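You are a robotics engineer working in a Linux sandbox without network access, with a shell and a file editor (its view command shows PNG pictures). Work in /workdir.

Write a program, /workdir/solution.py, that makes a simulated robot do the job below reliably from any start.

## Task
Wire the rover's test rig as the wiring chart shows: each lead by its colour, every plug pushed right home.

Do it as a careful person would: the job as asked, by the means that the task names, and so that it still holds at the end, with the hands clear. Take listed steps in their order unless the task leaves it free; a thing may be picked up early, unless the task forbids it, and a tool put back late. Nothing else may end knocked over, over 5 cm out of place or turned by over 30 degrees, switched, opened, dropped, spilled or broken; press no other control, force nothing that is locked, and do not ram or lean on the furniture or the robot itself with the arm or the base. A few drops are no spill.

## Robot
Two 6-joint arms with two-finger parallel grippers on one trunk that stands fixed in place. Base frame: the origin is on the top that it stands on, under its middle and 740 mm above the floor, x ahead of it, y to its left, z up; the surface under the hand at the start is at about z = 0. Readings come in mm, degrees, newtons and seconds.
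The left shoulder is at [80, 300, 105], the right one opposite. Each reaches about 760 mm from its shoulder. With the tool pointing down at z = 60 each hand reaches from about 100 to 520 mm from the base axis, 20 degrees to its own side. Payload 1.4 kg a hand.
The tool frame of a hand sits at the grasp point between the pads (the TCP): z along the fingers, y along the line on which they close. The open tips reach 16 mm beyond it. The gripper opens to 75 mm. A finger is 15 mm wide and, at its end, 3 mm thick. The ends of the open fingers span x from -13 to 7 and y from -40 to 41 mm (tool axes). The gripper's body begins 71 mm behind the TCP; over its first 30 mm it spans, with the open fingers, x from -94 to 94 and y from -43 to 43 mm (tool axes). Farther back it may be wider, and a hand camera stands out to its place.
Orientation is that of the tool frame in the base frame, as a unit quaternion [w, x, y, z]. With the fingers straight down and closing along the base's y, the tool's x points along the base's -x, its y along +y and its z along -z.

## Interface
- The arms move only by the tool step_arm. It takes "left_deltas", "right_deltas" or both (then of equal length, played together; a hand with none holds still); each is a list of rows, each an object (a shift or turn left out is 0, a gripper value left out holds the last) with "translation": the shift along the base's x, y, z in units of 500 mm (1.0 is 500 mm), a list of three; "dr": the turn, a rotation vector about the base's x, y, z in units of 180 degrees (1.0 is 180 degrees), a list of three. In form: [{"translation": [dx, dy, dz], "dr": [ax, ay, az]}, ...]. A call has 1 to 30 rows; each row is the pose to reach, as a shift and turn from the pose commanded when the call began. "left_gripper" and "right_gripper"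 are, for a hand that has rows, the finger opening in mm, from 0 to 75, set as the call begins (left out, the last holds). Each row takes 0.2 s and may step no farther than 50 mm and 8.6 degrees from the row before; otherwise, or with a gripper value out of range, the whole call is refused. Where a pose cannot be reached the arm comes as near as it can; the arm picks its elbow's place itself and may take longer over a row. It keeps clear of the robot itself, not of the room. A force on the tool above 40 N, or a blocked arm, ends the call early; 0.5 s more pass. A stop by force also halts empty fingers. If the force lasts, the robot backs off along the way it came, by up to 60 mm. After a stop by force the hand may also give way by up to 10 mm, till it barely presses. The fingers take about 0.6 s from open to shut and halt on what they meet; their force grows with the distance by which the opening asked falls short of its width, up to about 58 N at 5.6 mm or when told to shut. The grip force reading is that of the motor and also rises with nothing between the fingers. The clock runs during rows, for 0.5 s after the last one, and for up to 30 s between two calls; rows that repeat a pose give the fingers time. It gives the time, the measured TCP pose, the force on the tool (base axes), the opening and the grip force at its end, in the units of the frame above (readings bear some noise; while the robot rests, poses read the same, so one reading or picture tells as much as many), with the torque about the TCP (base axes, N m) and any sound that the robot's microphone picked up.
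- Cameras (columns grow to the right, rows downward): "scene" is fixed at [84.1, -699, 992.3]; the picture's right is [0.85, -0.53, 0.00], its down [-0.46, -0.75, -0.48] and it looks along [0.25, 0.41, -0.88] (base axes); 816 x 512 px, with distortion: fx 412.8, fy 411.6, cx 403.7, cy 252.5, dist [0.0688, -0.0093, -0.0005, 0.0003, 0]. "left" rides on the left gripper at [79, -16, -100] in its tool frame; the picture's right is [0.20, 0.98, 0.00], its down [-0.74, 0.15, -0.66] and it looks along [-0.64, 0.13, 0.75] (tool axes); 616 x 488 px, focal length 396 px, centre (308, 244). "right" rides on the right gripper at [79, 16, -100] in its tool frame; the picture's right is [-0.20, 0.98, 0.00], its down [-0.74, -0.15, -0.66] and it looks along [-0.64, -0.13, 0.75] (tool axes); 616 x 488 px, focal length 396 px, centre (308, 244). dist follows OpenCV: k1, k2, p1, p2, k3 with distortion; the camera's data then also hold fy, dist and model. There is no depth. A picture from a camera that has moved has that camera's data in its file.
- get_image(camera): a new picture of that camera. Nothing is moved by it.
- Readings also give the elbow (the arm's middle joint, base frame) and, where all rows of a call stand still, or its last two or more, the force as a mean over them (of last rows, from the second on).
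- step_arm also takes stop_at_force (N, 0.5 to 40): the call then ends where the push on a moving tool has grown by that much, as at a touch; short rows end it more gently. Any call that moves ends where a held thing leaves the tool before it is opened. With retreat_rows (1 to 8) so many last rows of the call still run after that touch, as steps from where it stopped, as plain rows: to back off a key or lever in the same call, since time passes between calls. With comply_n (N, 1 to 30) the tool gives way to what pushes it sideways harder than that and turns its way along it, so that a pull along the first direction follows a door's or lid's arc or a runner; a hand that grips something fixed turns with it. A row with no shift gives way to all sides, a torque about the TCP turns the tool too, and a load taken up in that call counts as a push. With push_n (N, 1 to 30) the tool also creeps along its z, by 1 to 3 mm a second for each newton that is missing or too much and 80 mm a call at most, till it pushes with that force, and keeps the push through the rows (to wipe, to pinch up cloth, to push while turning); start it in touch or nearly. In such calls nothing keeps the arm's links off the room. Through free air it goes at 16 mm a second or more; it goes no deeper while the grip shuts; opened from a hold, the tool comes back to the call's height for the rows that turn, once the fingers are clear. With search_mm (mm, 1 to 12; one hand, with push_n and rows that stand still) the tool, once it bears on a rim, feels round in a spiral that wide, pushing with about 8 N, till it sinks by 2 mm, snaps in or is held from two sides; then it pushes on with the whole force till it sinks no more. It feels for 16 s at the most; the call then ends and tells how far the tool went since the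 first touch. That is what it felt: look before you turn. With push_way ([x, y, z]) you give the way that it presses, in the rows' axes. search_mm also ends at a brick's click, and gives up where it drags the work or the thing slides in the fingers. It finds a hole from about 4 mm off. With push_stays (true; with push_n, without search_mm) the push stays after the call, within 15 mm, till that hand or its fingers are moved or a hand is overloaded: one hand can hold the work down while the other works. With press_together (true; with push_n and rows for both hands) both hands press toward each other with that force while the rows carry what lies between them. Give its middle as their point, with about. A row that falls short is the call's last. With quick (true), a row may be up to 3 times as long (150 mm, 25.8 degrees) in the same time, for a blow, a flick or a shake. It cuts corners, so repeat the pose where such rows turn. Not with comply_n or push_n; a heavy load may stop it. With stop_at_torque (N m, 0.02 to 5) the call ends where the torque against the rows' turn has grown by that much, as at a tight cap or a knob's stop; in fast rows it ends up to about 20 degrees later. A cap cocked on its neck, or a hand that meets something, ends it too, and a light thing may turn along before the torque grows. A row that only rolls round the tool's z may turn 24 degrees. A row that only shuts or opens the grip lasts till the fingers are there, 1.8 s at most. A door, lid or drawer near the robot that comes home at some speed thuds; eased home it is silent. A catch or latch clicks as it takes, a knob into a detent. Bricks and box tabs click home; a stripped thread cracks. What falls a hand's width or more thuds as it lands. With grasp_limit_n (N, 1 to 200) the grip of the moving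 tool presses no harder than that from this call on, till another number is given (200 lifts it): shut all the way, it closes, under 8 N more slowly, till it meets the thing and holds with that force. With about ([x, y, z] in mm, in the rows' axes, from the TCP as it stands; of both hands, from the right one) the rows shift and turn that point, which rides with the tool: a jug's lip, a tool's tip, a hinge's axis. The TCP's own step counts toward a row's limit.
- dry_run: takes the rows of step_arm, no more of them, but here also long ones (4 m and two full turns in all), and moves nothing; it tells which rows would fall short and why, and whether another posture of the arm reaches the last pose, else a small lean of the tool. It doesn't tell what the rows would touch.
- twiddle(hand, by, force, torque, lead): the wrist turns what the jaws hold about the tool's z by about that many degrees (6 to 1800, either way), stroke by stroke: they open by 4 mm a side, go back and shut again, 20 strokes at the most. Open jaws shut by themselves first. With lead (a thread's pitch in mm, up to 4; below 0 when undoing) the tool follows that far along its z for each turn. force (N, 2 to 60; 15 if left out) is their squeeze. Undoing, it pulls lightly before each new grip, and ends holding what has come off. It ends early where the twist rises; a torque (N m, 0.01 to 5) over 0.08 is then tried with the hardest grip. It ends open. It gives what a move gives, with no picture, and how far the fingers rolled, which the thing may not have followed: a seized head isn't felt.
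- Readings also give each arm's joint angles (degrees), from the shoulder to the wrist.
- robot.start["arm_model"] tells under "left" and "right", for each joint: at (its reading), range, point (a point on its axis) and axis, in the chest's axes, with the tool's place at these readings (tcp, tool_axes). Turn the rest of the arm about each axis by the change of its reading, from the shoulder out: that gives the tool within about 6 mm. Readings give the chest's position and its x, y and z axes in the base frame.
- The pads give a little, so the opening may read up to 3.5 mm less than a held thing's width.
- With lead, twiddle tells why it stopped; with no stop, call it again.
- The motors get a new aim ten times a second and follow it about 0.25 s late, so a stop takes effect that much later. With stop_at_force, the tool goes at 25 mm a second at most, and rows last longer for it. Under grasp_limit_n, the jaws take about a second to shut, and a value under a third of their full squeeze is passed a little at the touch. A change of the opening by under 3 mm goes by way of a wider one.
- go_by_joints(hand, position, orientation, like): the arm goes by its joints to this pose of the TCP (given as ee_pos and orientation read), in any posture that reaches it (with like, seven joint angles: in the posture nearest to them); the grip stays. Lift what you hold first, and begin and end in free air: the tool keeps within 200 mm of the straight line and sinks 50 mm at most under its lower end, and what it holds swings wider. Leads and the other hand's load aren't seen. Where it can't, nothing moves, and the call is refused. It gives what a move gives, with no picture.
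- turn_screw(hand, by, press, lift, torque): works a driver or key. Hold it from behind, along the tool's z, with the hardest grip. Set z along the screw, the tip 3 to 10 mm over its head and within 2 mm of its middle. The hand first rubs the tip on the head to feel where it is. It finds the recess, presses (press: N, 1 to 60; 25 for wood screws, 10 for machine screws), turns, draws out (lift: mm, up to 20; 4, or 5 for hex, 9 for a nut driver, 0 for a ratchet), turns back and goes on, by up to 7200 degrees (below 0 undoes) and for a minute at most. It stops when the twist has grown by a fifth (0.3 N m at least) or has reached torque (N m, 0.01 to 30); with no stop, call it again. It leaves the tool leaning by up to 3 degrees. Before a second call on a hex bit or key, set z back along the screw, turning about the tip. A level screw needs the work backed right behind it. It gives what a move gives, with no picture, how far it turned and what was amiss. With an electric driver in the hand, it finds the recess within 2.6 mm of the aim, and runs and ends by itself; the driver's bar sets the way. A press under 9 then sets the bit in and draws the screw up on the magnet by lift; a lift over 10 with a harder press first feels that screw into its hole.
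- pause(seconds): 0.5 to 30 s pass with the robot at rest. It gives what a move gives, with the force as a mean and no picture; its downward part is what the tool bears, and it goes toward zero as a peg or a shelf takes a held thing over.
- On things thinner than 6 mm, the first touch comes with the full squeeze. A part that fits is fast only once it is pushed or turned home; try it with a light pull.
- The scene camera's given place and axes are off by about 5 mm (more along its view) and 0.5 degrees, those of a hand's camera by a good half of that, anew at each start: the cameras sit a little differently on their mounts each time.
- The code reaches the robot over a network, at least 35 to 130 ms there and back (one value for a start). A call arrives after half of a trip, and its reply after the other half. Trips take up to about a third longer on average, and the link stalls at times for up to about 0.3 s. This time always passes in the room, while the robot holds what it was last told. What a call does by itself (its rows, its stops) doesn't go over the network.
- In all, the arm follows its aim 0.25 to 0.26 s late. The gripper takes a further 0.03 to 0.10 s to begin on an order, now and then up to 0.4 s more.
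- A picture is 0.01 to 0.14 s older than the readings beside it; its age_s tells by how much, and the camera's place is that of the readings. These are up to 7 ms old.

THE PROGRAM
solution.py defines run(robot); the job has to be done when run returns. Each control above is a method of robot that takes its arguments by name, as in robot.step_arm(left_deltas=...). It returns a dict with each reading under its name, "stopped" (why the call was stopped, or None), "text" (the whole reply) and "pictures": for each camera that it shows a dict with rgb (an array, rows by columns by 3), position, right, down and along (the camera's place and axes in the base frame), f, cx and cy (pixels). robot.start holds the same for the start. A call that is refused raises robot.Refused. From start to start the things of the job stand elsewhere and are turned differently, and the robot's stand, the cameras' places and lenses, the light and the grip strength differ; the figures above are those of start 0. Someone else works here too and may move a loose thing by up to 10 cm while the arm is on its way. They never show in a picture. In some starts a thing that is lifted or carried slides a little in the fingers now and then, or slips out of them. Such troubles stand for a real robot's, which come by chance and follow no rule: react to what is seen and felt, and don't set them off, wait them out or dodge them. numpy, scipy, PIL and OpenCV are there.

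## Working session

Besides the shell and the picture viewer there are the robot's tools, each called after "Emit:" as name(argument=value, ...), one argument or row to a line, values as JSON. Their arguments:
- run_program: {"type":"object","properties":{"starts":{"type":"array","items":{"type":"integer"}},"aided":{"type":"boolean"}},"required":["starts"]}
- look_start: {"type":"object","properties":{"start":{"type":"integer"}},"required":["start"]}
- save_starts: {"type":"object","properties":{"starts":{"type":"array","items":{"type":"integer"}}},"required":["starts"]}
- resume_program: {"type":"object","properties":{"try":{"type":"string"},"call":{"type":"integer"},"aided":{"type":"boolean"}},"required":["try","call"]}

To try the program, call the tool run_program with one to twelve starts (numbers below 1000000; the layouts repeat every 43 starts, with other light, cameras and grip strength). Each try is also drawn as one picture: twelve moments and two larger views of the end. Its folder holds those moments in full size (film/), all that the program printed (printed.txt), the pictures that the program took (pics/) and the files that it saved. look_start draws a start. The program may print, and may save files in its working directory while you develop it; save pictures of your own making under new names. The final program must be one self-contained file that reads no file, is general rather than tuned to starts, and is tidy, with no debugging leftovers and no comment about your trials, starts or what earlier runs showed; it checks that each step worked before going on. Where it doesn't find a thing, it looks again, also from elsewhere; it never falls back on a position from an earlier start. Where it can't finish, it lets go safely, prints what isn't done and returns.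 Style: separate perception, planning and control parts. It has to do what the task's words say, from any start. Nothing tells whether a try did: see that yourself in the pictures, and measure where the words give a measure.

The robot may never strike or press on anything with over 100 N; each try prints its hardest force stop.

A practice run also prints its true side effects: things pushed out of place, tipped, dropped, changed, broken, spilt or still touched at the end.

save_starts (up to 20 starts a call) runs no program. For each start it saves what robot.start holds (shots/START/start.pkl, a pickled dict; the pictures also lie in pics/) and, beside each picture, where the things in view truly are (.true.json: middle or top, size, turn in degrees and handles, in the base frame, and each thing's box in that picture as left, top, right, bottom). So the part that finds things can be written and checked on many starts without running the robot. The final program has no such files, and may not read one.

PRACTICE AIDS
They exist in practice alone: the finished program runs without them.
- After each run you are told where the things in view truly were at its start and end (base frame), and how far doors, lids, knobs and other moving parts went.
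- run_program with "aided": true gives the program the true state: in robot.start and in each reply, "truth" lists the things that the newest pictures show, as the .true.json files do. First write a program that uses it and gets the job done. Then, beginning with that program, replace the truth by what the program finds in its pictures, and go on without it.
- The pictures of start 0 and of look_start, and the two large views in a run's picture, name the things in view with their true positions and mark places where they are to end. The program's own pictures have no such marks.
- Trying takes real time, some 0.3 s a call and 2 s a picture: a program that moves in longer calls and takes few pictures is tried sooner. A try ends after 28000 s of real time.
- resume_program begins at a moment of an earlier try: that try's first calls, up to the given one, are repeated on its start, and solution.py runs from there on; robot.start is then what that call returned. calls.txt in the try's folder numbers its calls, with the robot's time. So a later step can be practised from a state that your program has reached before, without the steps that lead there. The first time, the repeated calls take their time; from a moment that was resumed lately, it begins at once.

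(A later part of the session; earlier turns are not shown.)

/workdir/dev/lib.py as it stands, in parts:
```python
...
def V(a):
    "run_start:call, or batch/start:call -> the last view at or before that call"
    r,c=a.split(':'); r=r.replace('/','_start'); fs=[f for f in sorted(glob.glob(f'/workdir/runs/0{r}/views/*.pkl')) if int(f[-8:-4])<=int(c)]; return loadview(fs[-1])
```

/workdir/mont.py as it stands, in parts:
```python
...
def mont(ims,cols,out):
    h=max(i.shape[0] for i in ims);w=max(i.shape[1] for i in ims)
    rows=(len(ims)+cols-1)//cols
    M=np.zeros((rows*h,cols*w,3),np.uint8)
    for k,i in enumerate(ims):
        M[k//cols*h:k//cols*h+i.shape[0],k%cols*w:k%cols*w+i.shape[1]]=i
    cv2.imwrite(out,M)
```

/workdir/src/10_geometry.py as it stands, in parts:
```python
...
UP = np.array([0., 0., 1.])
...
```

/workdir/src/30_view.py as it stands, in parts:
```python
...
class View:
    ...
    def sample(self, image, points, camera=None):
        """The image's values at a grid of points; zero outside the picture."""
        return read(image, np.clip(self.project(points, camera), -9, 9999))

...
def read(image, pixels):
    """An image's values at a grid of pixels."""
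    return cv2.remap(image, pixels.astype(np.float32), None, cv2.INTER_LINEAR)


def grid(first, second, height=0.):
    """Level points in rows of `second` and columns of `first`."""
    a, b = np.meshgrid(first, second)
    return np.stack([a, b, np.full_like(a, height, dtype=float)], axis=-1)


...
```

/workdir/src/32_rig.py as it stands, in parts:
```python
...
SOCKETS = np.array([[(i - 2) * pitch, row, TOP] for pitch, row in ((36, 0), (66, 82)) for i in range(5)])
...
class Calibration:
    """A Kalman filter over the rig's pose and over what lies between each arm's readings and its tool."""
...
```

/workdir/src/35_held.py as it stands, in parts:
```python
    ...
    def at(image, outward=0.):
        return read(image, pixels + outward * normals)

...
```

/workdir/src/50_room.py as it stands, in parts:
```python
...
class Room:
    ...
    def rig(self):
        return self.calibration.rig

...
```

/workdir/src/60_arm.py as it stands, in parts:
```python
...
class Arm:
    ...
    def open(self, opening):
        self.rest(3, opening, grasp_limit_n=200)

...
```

```bash
cd /workdir && for s in 16 6 13; do echo == $s; grep -E "AUDIT|gap |reseat|push_again|\*\*|stopped|pop" runs/044_start$s/log.txt | cut -c1-210; done
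```

```text
== 16
[123]     gap A yellow 1.5 true y0.0
[124] > push_again right yellow 0
[141]     gap A yellow -0.25 true y0.0
[142]   < push_again -0.25 2s
[215]     gap TILT SENSOR yellow 0.25 true y0.0 y0.0
[289]     gap RANGE SENSOR green -0.25 true y0.0 y0.0 g0.0
[360]     gap D green -0.5 true y0.0 y0.0 g0.0 g0.0
[416]    ! stopped stopped in row 3 (right hand): the held thing left the tool; the commanded pose is now the measured one
[418] ** Trying again: the white plug slipped out of the fingers. t640 w1241 c71
[425] ** Trying again: neither arm reaches the white lead. t654 w1256 c73
[500]     gap LIGHT STRIP white 0.0 true y0.0 y0.0 w0.0 g0.0 g0.0
[579]     gap C white -0.5 true y0.0 y0.0 w0.0 w0.0 g0.0 g0.0
[611]    ! stopped stopped in row 3 (right hand): the held thing left the tool; the commanded pose is now the measured one
[612]    ! stopped stopped (right hand): the held thing left the tool; the commanded pose is now the measured one
[613] ** Trying again: the red plug slipped out of the fingers. t934 w1862 c90
[696]     gap LEFT MOTOR red 0.0 true y0.0 y0.0 r0.0 w0.0 g0.0 g0.0
[870]     gap B red -0.5 true y0.0 y0.0 r3.0 r0.0 w0.0 w0.0 g0.0 g0.0
[874] ** Trying again: the blue plug is not where it was seen. t1347 w2908 c112
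[958]     gap RIGHT MOTOR blue -0.75 true y0.0 r3.0 r0.0 w0.0 g0.0 g0.0 b0.0
[1034]     gap E blue 2.25 true y0.0 y0.0 r3.0 r0.0 w0.0 w0.0 g0.0 g0.0 b3.0 b0.0
[1035] > push_again right blue 4
[1054]     gap E blue 3.25 true y0.0 y0.0 r3.0 r0.0 w0.0 w0.0 g0.0 g0.0 b3.0 b0.0
[1055]   < push_again 3.25 1s
[1055] > reseat blue 4
[1065]    ! heard: pop
[1107]    ! stopped stopped in row 3 (right hand): the force on the tool passed its limit at 40 N (the readings are from after the stop); the commanded pose is now the measured one
[1112]     gap E blue 4.0 true y0.0 y0.0 r3.0 r0.0 w0.0 w0.0 g0.0 g0.0 b4.0 b0.0
[1113] > push_again right blue 4
[1130]     gap E blue 3.25 true y0.0 y0.0 r3.0 r0.0 w0.0 w0.0 g0.0 g0.0 b4.0 b0.0
[1131]   < push_again 3.25 1s
[1131] > reseat blue 4
[1143]    ! heard: pop
[1193]     gap E blue 2.0 true y0.0 y0.0 r3.0 r0.0 w0.0 w0.0 g0.0 g0.0 b3.0 b0.0
[1194] > push_again right blue 4
[1211]     gap E blue 3.0 true y0.0 y0.0 r3.0 r0.0 w0.0 w0.0 g0.0 g0.0 b3.0 b0.0
[1212]   < push_again 3.00 1s
[1222] AUDIT {0: 0.25, 7: 0.0, 6: -0.25, 3: 0.5, 8: 0.25, 2: 0.0, 5: 2.5, 1: 0.0, 9: 0.0, 4: 2.75} true y0.0 y0.0 r3.0 r0.0 w0.0 w0.0 g0.0 g0.0 b3.0 b0.0 t1814 w3960 c142
[1222] > push_again right yellow 0
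[1243]     gap A yellow -0.5 true y0.0 y0.0 r3.0 r0.0 w0.0 w0.0 g0.0 g0.0 b3.0 b0.0
[1244]   < push_again -0.50 1s
[1244] > push_again right yellow 7
[1259]     gap TILT SENSOR yellow 0.25 true y0.0 y0.0 r3.0 r0.0 w0.0 g0.0 g0.0 b0.0
[1260]   < push_again 0.25 1s
[1260] > push_again right green 6
[1279]     gap RANGE SENSOR green -1.0 true y0.0 y0.0 r3.0 r0.0 w0.0 w0.0 g0.0 g0.0 b0.0
[1280]   < push_again -1.00 1s
[1280] > push_again right green 3
[1297]     gap D green 0.5 true y0.0 y0.0 r3.0 r0.0 w0.0 w0.0 g0.0 g0.0 b3.0 b0.0
[1298]   < push_again 0.50 2s
[1298] > push_again right white 8
[1316]     gap LIGHT STRIP white -1.0 true y0.0 y0.0 r3.0 r0.0 w0.0 g0.0 g0.0 b0.0
[1317]   < push_again -1.00 2s
[1317] > push_again right white 2
[1337]     gap C white -0.5 true y0.0 y0.0 r3.0 r0.0 w0.0 w0.0 g0.0 g0.0 b3.0 b0.0
[1338]   < push_again -0.50 2s
[1338] > push_again right red 5
[1354]     gap LEFT MOTOR red -0.5 true y0.0 y0.0 r0.0 r0.0 w0.0 g0.0 g0.0 b0.0
[1355]   < push_again -0.50 2s
[1355] > push_again right red 1
[1375]     gap B red -1.25 true y0.0 r0.0 r0.0 w0.0 w0.0 g0.0 g0.0 b3.0 b0.0
[1376]   < push_again -1.25 2s
[1376] > push_again right blue 9
[1398]     gap RIGHT MOTOR blue -0.25 true y0.0 r0.0 r0.0 w0.0 g0.0 g0.0 b0.0
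[1399]   < push_again -0.25 1s
[1399] > push_again right blue 4
[1421]     gap E blue 3.25 true y0.0 y0.0 r0.0 r0.0 w0.0 w0.0 g0.0 g0.0 b3.0 b0.0
[1422]   < push_again 3.25 1s
[1432] AUDIT {0: 0.25, 7: 0.25, 6: 0.0, 3: 0.5, 8: 0.25, 2: 0.25, 5: 0.0, 1: 0.0, 9: -0.25, 4: 3.0} true y0.0 y0.0 r0.0 r0.0 w0.0 w0.0 g0.0 g0.0 b3.0 b0.0 t2112 w4427 c161
[1432] > reseat blue 4
[1444]    ! heard: pop
[1491]     gap E blue 2.75 true y0.0 y0.0 r0.0 r0.0 w0.0 w0.0 g0.0 g0.0 b4.0 b0.0
[1492] > push_again right blue 4
[1510]     gap E blue 0.75 true y0.0 y0.0 r0.0 r0.0 w0.0 w0.0 g0.0 g0.0 b3.0 b0.0
[1511]   < push_again 0.75 1s
[1521] AUDIT {0: 0.0, 7: 0.25, 6: 0.25, 3: 0.25, 8: 0.25, 2: 0.25, 5: 0.75, 1: 0.0, 9: 0.0, 4: 1.75} true y0.0 y0.0 r0.0 r0.0 w0.0 w0.0 g0.0 g0.0 b3.0 b0.0 t2231 w4726 c171
[1521] > push_again right blue 9
[1541]     gap RIGHT MOTOR blue -0.25 true y0.0 r0.0 r0.0 w0.0 g0.0 g0.0 b0.0
[1542]   < push_again -0.25 2s
[1542] > push_again right blue 4
[1559]     gap E blue 2.5 true y0.0 y0.0 r0.0 r0.0 w0.0 w0.0 g0.0 g0.0 b3.0 b0.0
[1560]   < push_again 2.50 1s
[1570] AUDIT {0: 0.25, 7: 0.25, 6: 0.25, 3: 0.5, 8: 0.25, 2: 0.5, 5: 0.0, 1: -0.75, 9: 0.0, 4: 2.75} true y0.0 y0.0 r0.0 r0.0 w0.0 w0.0 g0.0 g0.0 b3.0 b0.0 t2301 w4825 c177
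[1570] > reseat blue 4
[1639]     gap E blue 2.5 true y0.0 y0.0 r0.0 r0.0 w0.0 w0.0 g0.0 g0.0 b3.0 b0.0
[1640] > push_again right blue 4
[1659]     gap E blue 2.5 true y0.0 y0.0 r0.0 r0.0 w0.0 w0.0 g0.0 g0.0 b3.0 b0.0
[1660]   < push_again 2.50 2s
[1670] AUDIT {0: 0.0, 7: 0.25, 6: 0.0, 3: -0.25, 8: 0.25, 2: 0.25, 5: 0.25, 1: -0.75, 9: 0.0, 4: 3.25} true y0.0 y0.0 r0.0 r0.0 w0.0 w0.0 g0.0 g0.0 b3.0 b0.0 t2439 w5083 c190
[1670] > push_again right blue 9
[1690]     gap RIGHT MOTOR blue -0.25 true y0.0 r0.0 r0.0 w0.0 g0.0 g0.0 b0.0
[1691]   < push_again -0.25 2s
[1691] > push_again right blue 4
[1709]     gap E blue 2.25 true y0.0 y0.0 r0.0 r0.0 w0.0 w0.0 g0.0 g0.0 b3.0 b0.0
[1710]   < push_again 2.25 2s
[1720] AUDIT {0: 0.25, 7: 0.25, 6: 0.0, 3: 0.5, 8: 0.25, 2: 0.25, 5: 0.0, 1: 0.0, 9: -0.25, 4: 3.25} true y0.0 y0.0 r0.0 r0.0 w0.0 w0.0 g0.0 g0.0 b3.0 b0.0 t2510 w5178 c197
[1720] > reseat blue 4
[1796]     gap E blue 2.75 true y0.0 y0.0 r0.0 r0.0 w0.0 w0.0 g0.0 g0.0 b3.0 b0.0
[1797] > push_again right blue 4
[1814]     gap E blue -0.5 true y0.0 y0.0 r0.0 r0.0 w0.0 w0.0 g0.0 g0.0 b0.0 b0.0
[1815]   < push_again -0.50 1s
[1825] AUDIT {0: 0.0, 7: 0.25, 6: 0.0, 3: 0.5, 8: 0.5, 2: 0.25, 5: 0.0, 1: 0.0, 9: -0.25, 4: 0.0} true y0.0 y0.0 r0.0 r0.0 w0.0 w0.0 g0.0 g0.0 b0.0 b0.0 t2650 w5429 c208
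[1825] > push_again right blue 9
[1847]     gap RIGHT MOTOR blue 0.25 true y0.0 r0.0 r0.0 w0.0 g0.0 g0.0 b0.0
[1848]   < push_again 0.25 2s
[1848] > push_again right blue 4
[1869]     gap E blue -1.25 true y0.0 y0.0 r0.0 r0.0 w0.0 w0.0 g0.0 g0.0 b0.0 b0.0
[1870]   < push_again -1.25 2s
[1870] ** Not done, since not every plug was seen to be right home. Still to be wired: none. t2710 w5506 c212
== 6
[123]     gap A yellow 0.25 true y0.0
[137]    ! heard: pop
[181]     gap A yellow -0.25 true y0.0
[252]     gap TILT SENSOR yellow 1.0 true y0.0 y0.0
[253] > push_again left yellow 7
[272]     gap TILT SENSOR yellow 0.75 true y0.0 y0.0
[273]   < push_again 0.75 2s
[365]     gap RANGE SENSOR green -0.5 true y0.0 y0.0 g0.0
[508]     gap D green -0.25 true y0.0 y0.0 g0.0 g0.0
[520] ** Trying again: the fingers did not close on the white plug alone. t848 w1684 c82
[540] ** Trying again: the fingers did not close on the white plug alone. t884 w1721 c86
[756]     gap LIGHT STRIP white 0.25 true y0.0 y0.0 w0.0 g0.0
[849]     gap C white 0.75 true y0.0 y0.0 w0.0 w0.0 g0.0 g0.0
[952]     gap LEFT MOTOR red 0.0 true y0.0 y0.0 r0.0 w0.0 w0.0 g0.0
[1062]     gap B red 1.5 true y0.0 y0.0 r3.0 r0.0 w0.0 w0.0 g0.0 g0.0
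[1063] > push_again left red 1
[1081]     gap B red 0.5 true y0.0 y0.0 r2.0 r0.0 w0.0 w0.0 g0.0 g0.0
[1082]   < push_again 0.50 1s
[1217]     gap E blue 0.5 true y0.0 y0.0 r3.0 r0.0 w0.0 w0.0 g0.0 g0.0 b0.0
[1369]     gap RIGHT MOTOR blue 0.25 true y0.0 y0.0 r3.0 r0.0 w0.0 w0.0 g0.0 b0.0 b0.0
[1380] AUDIT {0: 0.25, 7: 0.5, 6: 0.25, 3: -0.25, 8: 0.5, 2: 0.25, 5: 0.0, 1: 2.5, 4: -0.25, 9: -0.25} true y0.0 y0.0 r3.0 r0.0 w0.0 w0.0 g0.0 g0.0 b0.0 b0.0 t2190 w4062 c150
[1380] > push_again left yellow 0
[1398]     gap A yellow -0.5 true y0.0 y0.0 r3.0 r0.0 w0.0 w0.0 g0.0 g0.0 b0.0 b0.0
[1399]   < push_again -0.50 2s
[1399] > push_again left yellow 7
[1420]     gap TILT SENSOR yellow 0.0 true y0.0 y0.0 r3.0 r0.0 w0.0 w0.0 g0.0 b0.0 b0.0
[1421]   < push_again 0 2s
[1421] > push_again left green 6
[1437]     gap RANGE SENSOR green -1.25 true y0.0 y0.0 r3.0 r0.0 w0.0 w0.0 g0.0 b0.0 b0.0
[1438]   < push_again -1.25 2s
[1438] > push_again left green 3
[1459]     gap D green -1.0 true y0.0 y0.0 r3.0 r0.0 w0.0 w0.0 g0.0 g0.0 b0.0 b0.0
[1460]   < push_again -1.00 2s
[1460] > push_again left white 8
[1479]     gap LIGHT STRIP white -0.25 true y0.0 y0.0 r3.0 r0.0 w0.0 w0.0 g0.0 b0.0 b0.0
[1480]   < push_again -0.25 1s
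[1480] > push_again left white 2
[1501]     gap C white 0.25 true y0.0 y0.0 r3.0 r0.0 w0.0 w0.0 g0.0 g0.0 b0.0 b0.0
[1502]   < push_again 0.25 1s
[1502] > push_again left red 5
[1522]     gap LEFT MOTOR red -0.25 true y0.0 y0.0 r3.0 r0.0 w0.0 w0.0 g0.0 b0.0 b0.0
[1523]   < push_again -0.25 1s
[1523] > push_again left red 1
[1545]     gap B red 0.5 true y0.0 y0.0 r3.0 r0.0 w0.0 w0.0 g0.0 g0.0 b0.0 b0.0
[1546]   < push_again 0.50 1s
[1546] > push_again left blue 4
[1564]     gap E blue -0.5 true y0.0 y0.0 r3.0 r0.0 w0.0 w0.0 g0.0 g0.0 b0.0 b0.0
[1565]   < push_again -0.50 1s
[1565] > push_again left blue 9
[1589]     gap RIGHT MOTOR blue -0.75 true y0.0 y0.0 r3.0 r0.0 w0.0 w0.0 g0.0 b0.0 b0.0
[1590]   < push_again -0.75 1s
[1600] AUDIT {0: 0.5, 7: 0.25, 6: 0.25, 3: 0.0, 8: 0.5, 2: 0.25, 5: -0.25, 1: 2.75, 4: -0.25, 9: -0.25} true y0.0 y0.0 r3.0 r0.0 w0.0 w0.0 g0.0 g0.0 b0.0 b0.0 t2521 w4597 c168
[1600] > reseat red 1
[1612]    ! heard: pop
[1680]     gap B red 3.25 true y0.0 y0.0 r3.0 r0.0 w0.0 w0.0 g0.0 g0.0 b0.0 b0.0
[1681] > push_again left red 1
[1702]     gap B red 4.0 true y0.0 y0.0 r3.0 r0.0 w0.0 w0.0 g0.0 g0.0 b0.0 b0.0
[1703]   < push_again 4.00 1s
[1703] > reseat red 1
[1717]    ! heard: pop
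[1836]     gap B red 3.0 true y0.0 y0.0 r3.0 r0.0 w0.0 w0.0 g0.0 g0.0 b0.0 b0.0
[1837] > push_again left red 1
[1859]     gap B red 4.0 true y0.0 y0.0 r3.0 r0.0 w0.0 w0.0 g0.0 g0.0 b0.0 b0.0
[1860]   < push_again 4.00 1s
[1870] AUDIT {0: 0.0, 7: 0.25, 6: 0.25, 3: -0.25, 8: 0.5, 2: 0.25, 5: 0.0, 4: -0.25, 9: 0.0, 1: 3.25} true y0.0 y0.0 r3.0 r0.0 w0.0 w0.0 g0.0 g0.0 b0.0 b0.0 t2900 w5339 c192
[1870] > push_again left red 5
[1892]     gap LEFT MOTOR red -1.0 true y0.0 y0.0 r3.0 r0.0 w0.0 w0.0 g0.0 b0.0 b0.0
[1893]   < push_again -1.00 1s
[1893] > push_again left red 1
[1913]     gap B red 3.75 true y0.0 y0.0 r4.0 r0.0 w0.0 w0.0 g0.0 g0.0 b0.0 b0.0
[1914]   < push_again 3.75 1s
[1924] AUDIT {0: 0.5, 7: 0.25, 6: 0.25, 3: 0.0, 8: 0.5, 2: 0.5, 4: 0.0, 9: -0.25, 5: 0.0, 1: 3.75} true y0.0 y0.0 r4.0 r0.0 w0.0 w0.0 g0.0 g0.0 b0.0 b0.0 t2980 w5431 c198
[1924] > reseat red 1
[1938]    ! heard: pop
[2029]     gap B red 3.75 true y0.0 y0.0 r4.0 r0.0 w0.0 w0.0 g0.0 g0.0 b0.0 b0.0
[2030] > push_again left red 1
[2049]    ! stopped stopped in row 3 (left hand): the force on the tool passed its limit at 40 N (the readings are from after the stop); the commanded pose is now the measured one
[2054]     gap B red 3.75 true y0.0 y0.0 r4.0 r0.0 w0.0 w0.0 g0.0 g0.0 b0.0 b0.0
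[2055]   < push_again 3.75 2s
[2065] AUDIT {0: 0.25, 7: 0.25, 6: 0.25, 3: 0.0, 8: 0.75, 2: 0.5, 4: 0.0, 9: -0.25, 5: 0.0, 1: 3.5} true y0.0 y0.0 r4.0 r0.0 w0.0 w0.0 g0.0 g0.0 b0.0 b0.0 t3179 w5771 c213
[2065] > push_again left red 5
[2082]     gap LEFT MOTOR red -1.0 true y0.0 y0.0 r4.0 r0.0 w0.0 w0.0 g0.0 b0.0 b0.0
[2083]   < push_again -1.00 2s
[2083] > push_again left red 1
[2104]     gap B red 3.0 true y0.0 y0.0 r4.0 r0.0 w0.0 w0.0 g0.0 g0.0 b0.0 b0.0
[2105]   < push_again 3.00 2s
[2115] AUDIT {0: 0.25, 7: 0.25, 6: 0.25, 3: 0.0, 8: 0.5, 2: 0.75, 4: 0.25, 9: 0.0, 5: -0.25, 1: 3.5} true y0.0 y0.0 r4.0 r0.0 w0.0 w0.0 g0.0 g0.0 b0.0 b0.0 t3256 w5851 c220
[2115] > reseat red 1
[2125]    ! heard: pop
[2173]     gap B red -1.0 true y0.0 y0.0 r0.0 r0.0 w0.0 w0.0 g0.0 g0.0 b0.0 b0.0
[2184] AUDIT {0: 0.25, 7: 0.25, 6: 0.25, 3: -0.25, 8: 0.5, 2: 0.75, 4: -0.25, 9: -0.25, 5: 0.0, 1: -1.0} true y0.0 y0.0 r0.0 r0.0 w0.0 w0.0 g0.0 g0.0 b0.0 b0.0 t3352 w6007 c229
[2184] > push_again left red 5
[2203]     gap LEFT MOTOR red -0.75 true y0.0 y0.0 r0.0 r0.0 w0.0 w0.0 g0.0 b0.0 b0.0
[2204]   < push_again -0.75 1s
[2204] > push_again left red 1
[2225]     gap B red -0.25 true y0.0 y0.0 r0.0 r0.0 w0.0 w0.0 g0.0 g0.0 b0.0 b0.0
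[2226]   < push_again -0.25 1s
[2226] ** Not done, since not every plug was seen to be right home. Still to be wired: none. t3414 w6074 c231
== 13
[142]     gap A yellow 1.0 true y0.0
[143] > push_again right yellow 0
[162]     gap A yellow -0.5 true y0.0
[163]   < push_again -0.50 2s
[240]     gap TILT SENSOR yellow 0.0 true y0.0 y0.0
[337]     gap RANGE SENSOR green -0.5 true y0.0 y0.0 g0.0
[373]    ! stopped stopped in row 1 (right hand): the held thing left the tool; the commanded pose is now the measured one
[375] ** Trying again: the green plug slipped out of the fingers. t570 w1108 c68
[430]    ! stopped stopped in row 3 (right hand): the held thing left the tool; the commanded pose is now the measured one
[432] ** Trying again: the green plug slipped out of the fingers. t663 w1283 c81
[525]     gap D green -1.0 true y0.0 y0.0 g0.0 g0.0
[622]     gap LIGHT STRIP white 0.0 true y0.0 y0.0 w0.0 g0.0 g0.0
[689]    ! stopped stopped in row 3 (right hand): the force on the tool passed its limit at 40 N (the readings are from after the stop); the commanded pose is now the measured one
[694]     gap C white 2.25 true y0.0 y0.0 w0.0 w4.0 g0.0 g0.0
[695] > push_again right white 2
[712]     gap C white 3.0 true y0.0 y0.0 w0.0 w4.0 g0.0 g0.0
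[713]   < push_again 3.00 1s
[713] > reseat white 2
[730]    ! heard: pop
[782]     gap C white 3.5 true y0.0 y0.0 w0.0 w4.0 g0.0 g0.0
[783] > push_again right white 2
[799]     gap C white 0.5 true y0.0 y0.0 w0.0 w0.0 g0.0 g0.0
[800]   < push_again 0.50 1s
[888]     gap LEFT MOTOR red -0.25 true y0.0 y0.0 r0.0 w0.0 w0.0 g0.0 g0.0
[969]    ! stopped stopped in row 3 (right hand): the force on the tool passed its limit at 40 N (the readings are from after the stop); the commanded pose is now the measured one
[974]     gap B red 1.5 true y0.0 y0.0 r3.0 r0.0 w0.0 w0.0 g0.0 g0.0
[975] > push_again right red 1
[991]     gap B red 2.0 true y0.0 y0.0 r2.0 r0.0 w0.0 w0.0 g0.0 g0.0
[992]   < push_again 2.00 1s
[992] > reseat red 1
[1008]    ! heard: pop
[1067]     gap B red 0.75 true y0.0 y0.0 r2.0 r0.0 w0.0 w0.0 g0.0 g0.0
[1164]     gap E blue 0.0 true y0.0 y0.0 r2.0 r0.0 w0.0 w0.0 g0.0 g0.0 b0.0
[1252]     gap RIGHT MOTOR blue -0.5 true y0.0 y0.0 r3.0 r0.0 w0.0 w0.0 g0.0 g0.0 b0.0 b0.0
[1263] AUDIT {0: -0.75, 7: 0.0, 6: -1.25, 3: 0.25, 8: 0.25, 2: 0.25, 5: 0.0, 1: 2.25, 4: -0.25, 9: 0.0} true y0.0 y0.0 r3.0 r0.0 w0.0 w0.0 g0.0 g0.0 b0.0 b0.0 t1841 w3893 c160
[1263] > push_again right yellow 0
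[1279]     gap A yellow -0.25 true y0.0 y0.0 r3.0 r0.0 w0.0 w0.0 g0.0 g0.0 b0.0 b0.0
[1280]   < push_again -0.25 1s
[1280] > push_again right yellow 7
[1302]     gap TILT SENSOR yellow -0.75 true y0.0 y0.0 r3.0 r0.0 w0.0 w0.0 g0.0 g0.0 b0.0 b0.0
[1303]   < push_again -0.75 1s
[1303] > push_again right green 6
[1322]     gap RANGE SENSOR green -0.75 true y0.0 y0.0 r3.0 r0.0 w0.0 w0.0 g0.0 g0.0 b0.0 b0.0
[1323]   < push_again -0.75 1s
[1323] > push_again right green 3
[1339]     gap D green -0.5 true y0.0 y0.0 r3.0 r0.0 w0.0 w0.0 g0.0 g0.0 b0.0 b0.0
[1340]   < push_again -0.50 1s
[1340] > push_again right white 8
[1360]     gap LIGHT STRIP white -0.25 true y0.0 y0.0 r3.0 r0.0 w0.0 w0.0 g0.0 g0.0 b0.0 b0.0
[1361]   < push_again -0.25 1s
[1361] > push_again right white 2
[1382]     gap C white -0.75 true y0.0 y0.0 r3.0 r0.0 w0.0 w0.0 g0.0 g0.0 b0.0 b0.0
[1383]   < push_again -0.75 2s
[1383] > push_again right red 5
[1405]     gap LEFT MOTOR red -0.5 true y0.0 y0.0 r3.0 r0.0 w0.0 w0.0 g0.0 g0.0 b0.0 b0.0
[1406]   < push_again -0.50 2s
[1406] > push_again right red 1
[1422]     gap B red 1.25 true y0.0 y0.0 r3.0 r0.0 w0.0 w0.0 g0.0 g0.0 b0.0 b0.0
[1423]   < push_again 1.25 2s
[1423] > push_again right blue 4
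[1439]     gap E blue 0.25 true y0.0 y0.0 r3.0 r0.0 w0.0 w0.0 g0.0 g0.0 b0.0 b0.0
[1440]   < push_again 0.25 2s
[1440] > push_again right blue 9
[1458]     gap RIGHT MOTOR blue -0.5 true y0.0 y0.0 r3.0 r0.0 w0.0 w0.0 g0.0 g0.0 b0.0 b0.0
[1459]   < push_again -0.50 2s
[1469] AUDIT {0: -0.25, 7: 0.25, 6: 0.0, 3: -0.25, 8: 2.5, 2: 0.25, 5: 0.0, 1: 2.25, 4: -0.25, 9: -0.25} true y0.0 y0.0 r3.0 r0.0 w0.0 w0.0 g0.0 g0.0 b0.0 b0.0 t2130 w4385 c177
[1469] > reseat white 8
[1485]    ! heard: pop
[1514]   SETBACK in reseat the white plug sits badly in the fingers
[1514] ** Trying again: the white plug sits badly in the fingers. t2192 w4521 c181
[1608]     gap LIGHT STRIP white 1.75 true y0.0 y0.0 r3.0 r0.0 w3.0 w0.0 g0.0 g0.0 b0.0 b0.0
[1609] > push_again right white 8
[1634]     gap LIGHT STRIP white 1.25 true y0.0 y0.0 r3.0 r0.0 w3.0 w0.0 g0.0 g0.0 b0.0 b0.0
[1635]   < push_again 1.25 1s
[1645] AUDIT {0: -0.75, 7: 0.25, 6: 0.0, 3: -0.25, 2: 0.25, 5: 0.0, 1: 2.75, 4: -0.25, 9: -0.25, 8: 2.0} true y0.0 y0.0 r3.0 r0.0 w3.0 w0.0 g0.0 g0.0 b0.0 b0.0 t2379 w4887 c195
[1645] > push_again right white 2
[1668]     gap C white 0.25 true y0.0 y0.0 r3.0 r0.0 w3.0 w0.0 g0.0 g0.0 b0.0 b0.0
[1669]   < push_again 0.25 1s
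[1669] > reseat red 1
[1686]    ! heard: pop
[1734]     gap B red 3.75 true y0.0 y0.0 r4.0 r0.0 w3.0 w0.0 g0.0 g0.0 b0.0 b0.0
[1735] > push_again right red 1
[1757]     gap B red 3.75 true y0.0 y0.0 r4.0 r0.0 w3.0 w0.0 g0.0 g0.0 b0.0 b0.0
[1758]   < push_again 3.75 2s
[1768] AUDIT {0: 0.25, 7: 0.0, 6: 0.0, 3: 0.0, 5: 0.0, 4: 0.25, 9: 0.0, 8: 2.5, 2: 0.25, 1: 4.0} true y0.0 y0.0 r4.0 r0.0 w3.0 w0.0 g0.0 g0.0 b0.0 b0.0 t2543 w5210 c207
[1768] > push_again right red 5
[1790]     gap LEFT MOTOR red -0.75 true y0.0 y0.0 r4.0 r0.0 w3.0 w0.0 g0.0 g0.0 b0.0 b0.0
[1791]   < push_again -0.75 2s
[1791] > push_again right white 8
[1812]     gap LIGHT STRIP white -0.25 true y0.0 y0.0 r4.0 r0.0 w0.0 w0.0 g0.0 g0.0 b0.0 b0.0
[1813]   < push_again -0.25 2s
[1813] > push_again right red 1
[1832]     gap B red 2.5 true y0.0 y0.0 r2.0 r0.0 w0.0 w0.0 g0.0 g0.0 b0.0 b0.0
[1833]   < push_again 2.50 2s
[1843] AUDIT {0: 0.25, 7: 0.25, 6: -0.25, 3: 0.0, 4: -0.25, 9: -0.25, 2: -0.25, 5: 0.0, 8: 0.0, 1: 2.5} true y0.0 y0.0 r2.0 r0.0 w0.0 w0.0 g0.0 g0.0 b0.0 b0.0 t2654 w5343 c217
[1843] > reseat red 1
[1857]    ! heard: pop
[1932]     gap B red 3.25 true y0.0 y0.0 r3.0 r0.0 w0.0 w0.0 g0.0 g0.0 b0.0 b0.0
[1933] > push_again right red 1
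[1957]     gap B red 2.75 true y0.0 y0.0 r2.0 r0.0 w0.0 w0.0 g0.0 g0.0 b0.0 b0.0
[1958]   < push_again 2.75 2s
[1968] AUDIT {0: 0.25, 7: 0.25, 6: 0.0, 3: -0.25, 4: 0.0, 9: -0.25, 2: -0.25, 5: 0.0, 8: 0.0, 1: 2.5} true y0.0 y0.0 r2.0 r0.0 w0.0 w0.0 g0.0 g0.0 b0.0 b0.0 t2826 w5638 c231
[1968] > push_again right red 5
[1986]     gap LEFT MOTOR red 0.25 true y0.0 y0.0 r2.0 r0.0 w0.0 w0.0 g0.0 g0.0 b0.0 b0.0
[1987]   < push_again 0.25 2s
[1987] > push_again right red 1
[2012]     gap B red 3.75 true y0.0 y0.0 r3.0 r0.0 w0.0 w0.0 g0.0 g0.0 b0.0 b0.0
[2013]   < push_again 3.75 2s
[2023] AUDIT {0: 0.25, 7: 0.5, 6: 0.0, 3: 0.0, 4: 0.0, 9: 0.0, 2: 0.0, 8: 0.0, 5: -0.25, 1: 3.75} true y0.0 y0.0 r3.0 r0.0 w0.0 w0.0 g0.0 g0.0 b0.0 b0.0 t2904 w5730 c238
[2023] > reseat red 1
[2038]    ! heard: pop
[2087]     gap B red 3.75 true y0.0 y0.0 r4.0 r0.0 w0.0 w0.0 g0.0 g0.0 b0.0 b0.0
[2088] > push_again right red 1
[2107]     gap B red 3.5 true y0.0 y0.0 r4.0 r0.0 w0.0 w0.0 g0.0 g0.0 b0.0 b0.0
[2108]   < push_again 3.50 2s
[2108] ** Not done, since not every plug was seen to be right home. Still to be wired: none. t3012 w5920 c246
```

```bash
cd /workdir && cat dev/zs.py dev/vs.py; OMP_NUM_THREADS=1 python3 dev/zs.py 4 60 3 44/16:1034:4 44/16:1218:4 44/16:1220:4 44/16:1222:4 44/6:1062:1 44/6:1372:1 44/6:1374:1 44/6:1376:1 44/13:694:2 44/13:974:1 44/13:1257:1 44/13:1259:1
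```

```text
# zs.py cols half scale run:call:socket ... : zoom on a socket
exec(open('/workdir/dev/lib.py').read())
cols,h,k=int(sys.argv[1]),int(sys.argv[2]),float(sys.argv[3]); ims=[]
for a in sys.argv[4:]:
    r,c,s=a.split(':'); v=V(r+':'+c); im=cv2.copyMakeBorder(bgr(v,1.2),300,300,300,300,0); x,y=np.clip(v.project(v.rig.at(SOCKETS[int(s)]+UP*8)),-100,700).astype(int)+300
    im=cv2.resize(im[y-h:y+h,x-h:x+h],None,fx=k,fy=k,interpolation=cv2.INTER_CUBIC); cv2.putText(im,f"{a} {v.d['call']}",(4,12),0,.42,(0,255,255),1); ims.append(im)
mont(ims,cols,'/workdir/v/m.png')
# vs.py cols scale gain run:call ... : montage of chosen views
exec(open('/workdir/dev/lib.py').read())
cols,k,g=int(sys.argv[1]),float(sys.argv[2]),float(sys.argv[3]); ims=[]
for a in sys.argv[4:]:
    v=V(a); im=cv2.resize(bgr(v,g),None,fx=k,fy=k,interpolation=cv2.INTER_AREA); cv2.putText(im,f"{a} {v.d['call']} {v.side[0]} {v.d['who'][-2]}",(4,12),0,.42,(0,255,255),1); ims.append(im)
mont(ims,cols,'/workdir/v/m.png')
```

View /workdir/v/m.png

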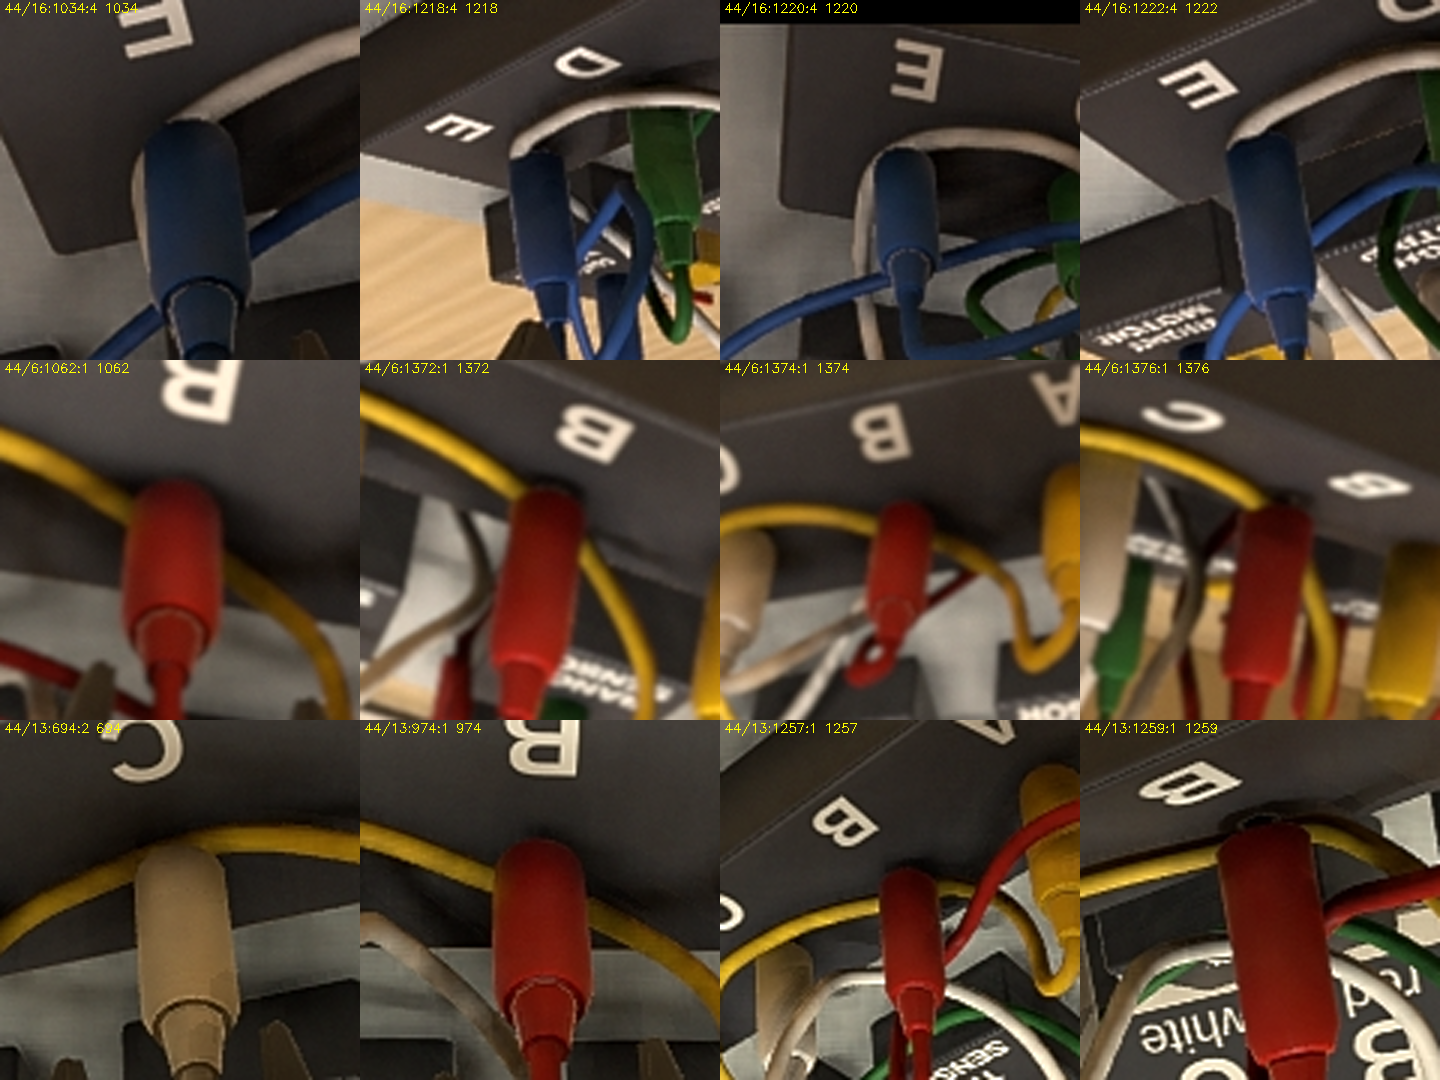

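```bash
cd /workdir && for s in 16 6 13; do grep -E "sweep|approach|PUSH" runs/044_start$s/log.txt | cut -c1-100 | tail -n +9 | awk '{printf "%s %s %s %s; ", $1,$2,$3,$4}'; echo; done
cat > dev/top.py <<'EOF'
# top.py cols half scale run:call:socket ... : top views round a socket (u right, v up)
exec(open('/workdir/dev/lib.py').read())
cols,h,k=int(sys.argv[1]),int(sys.argv[2]),float(sys.argv[3]); ims=[]
for a in sys.argv[4:]:
    r,c,s=a.split(':'); v=V(r+':'+c); cal=Calibration(); cal.state=v.d['state'].copy(); S=SOCKETS[int(s)]
    g=grid(np.arange(-h,h,1/k),np.arange(h,-h,-1/k)); pts=v.rig.at(S+UP*1.6+g)
    im=np.dstack([v.sample(np.ascontiguousarray(v.rgb[:,:,i]).astype('f4'),pts) for i in (2,1,0)]); im=np.ascontiguousarray(np.clip(im*1.3,0,255).astype('u1'))
    cv2.circle(im,(int(h*k),int(h*k)),int(6*k),(255,0,255),1); cv2.putText(im,f"{a} {v.d['call']} {v.d['who'][-3]}",(4,12),0,.42,(0,255,255),1); ims.append(im)
mont(ims,cols,'/workdir/v/m.png')
EOF
```

```text
[470] approach slant 18.8; [497] PUSH True white; [541] approach slant 11.3; [576] PUSH True white; [660] approach slant 14.7; [693] PUSH True red; [740] approach slant 12.2; [867] PUSH True red; [931] approach slant 18.2; [955] PUSH True blue; [999] approach slant 13.9; [1031] PUSH True blue; [1066] > sweep 90; [1068] approach slant 10.3; [1082] approach slant 10.1; [1109] PUSH True blue; [1144] > sweep -90; [1146] approach slant 9.6; [1162] approach slant 10.1; [1190] PUSH True blue; [1445] > sweep 30; [1447] approach slant 11.8; [1462] approach slant 11.6; [1488] PUSH True blue; [1583] > sweep -150; [1585] approach slant 12.4; [1600] approach slant 11.1; [1636] PUSH True blue; [1735] > sweep 150; [1737] approach slant 11.2; [1756] approach slant 11.4; [1793] PUSH True blue; 
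[411] approach slant 10.0; [505] PUSH True green; [611] approach slant 23.0; [718] approach slant 24.0; [753] PUSH True white; [802] approach slant 22.6; [846] PUSH True white; [911] approach slant 8.4; [949] PUSH True red; [995] approach slant 5.4; [1059] PUSH True red; [1140] approach slant -2.4; [1214] PUSH True blue; [1265] approach slant 11.4; [1366] PUSH True blue; [1614] > sweep 90; [1616] approach slant 9.2; [1635] approach slant 8.5; [1677] PUSH True red; [1718] > sweep -90; [1720] approach slant 11.9; [1734] approach slant 10.5; [1775] approach slant 20.1; [1792] approach slant 11.6; [1833] PUSH True red; [1939] > sweep 30; [1941] approach slant 10.9; [1961] approach slant 10.7; [2026] PUSH True red; [2126] > sweep -150; [2128] approach slant 10.4; [2146] approach slant 10.4; [2170] PUSH True red; 
[588] approach slant 14.6; [619] PUSH True white; [661] approach slant 13.0; [691] PUSH True white; [731] > sweep 90; [733] approach slant 9.6; [746] approach slant 9.9; [779] PUSH True white; [858] approach slant 14.0; [885] PUSH True red; [931] approach slant 8.8; [971] PUSH True red; [1009] > sweep 90; [1011] approach slant 9.3; [1025] approach slant 9.1; [1064] PUSH True red; [1133] approach slant 0.0; [1161] PUSH True blue; [1203] approach slant 13.1; [1249] PUSH True blue; [1486] > sweep 90; [1488] approach slant 10.1; [1499] approach slant 10.2; [1565] approach slant 4.5; [1605] PUSH True white; [1687] > sweep -90; [1689] approach slant 9.6; [1700] approach slant 9.5; [1731] PUSH True red; [1858] > sweep 30; [1860] approach slant 12.2; [1874] approach slant 11.9; [1929] PUSH True red; [2039] > sweep -150; [2041] approach slant 11.5; [2056] approach slant 11.7; [2084] PUSH True red; 
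```

```bash
cd /workdir && OMP_NUM_THREADS=1 python3 dev/top.py 6 45 2.8 44/16:{999,1068,1082,1146,1162,1447,1462,1585,1600,1737,1756}:4 44/13:661:2 44/6:{995,1616,1635,1720,1734,1941,1961,2128,2146}:1 44/13:733:2 44/13:746:2 44/13:931:1 44/13:{1011,1025,1689,1700,1860,1874}:1
```

```text
(no output)
```

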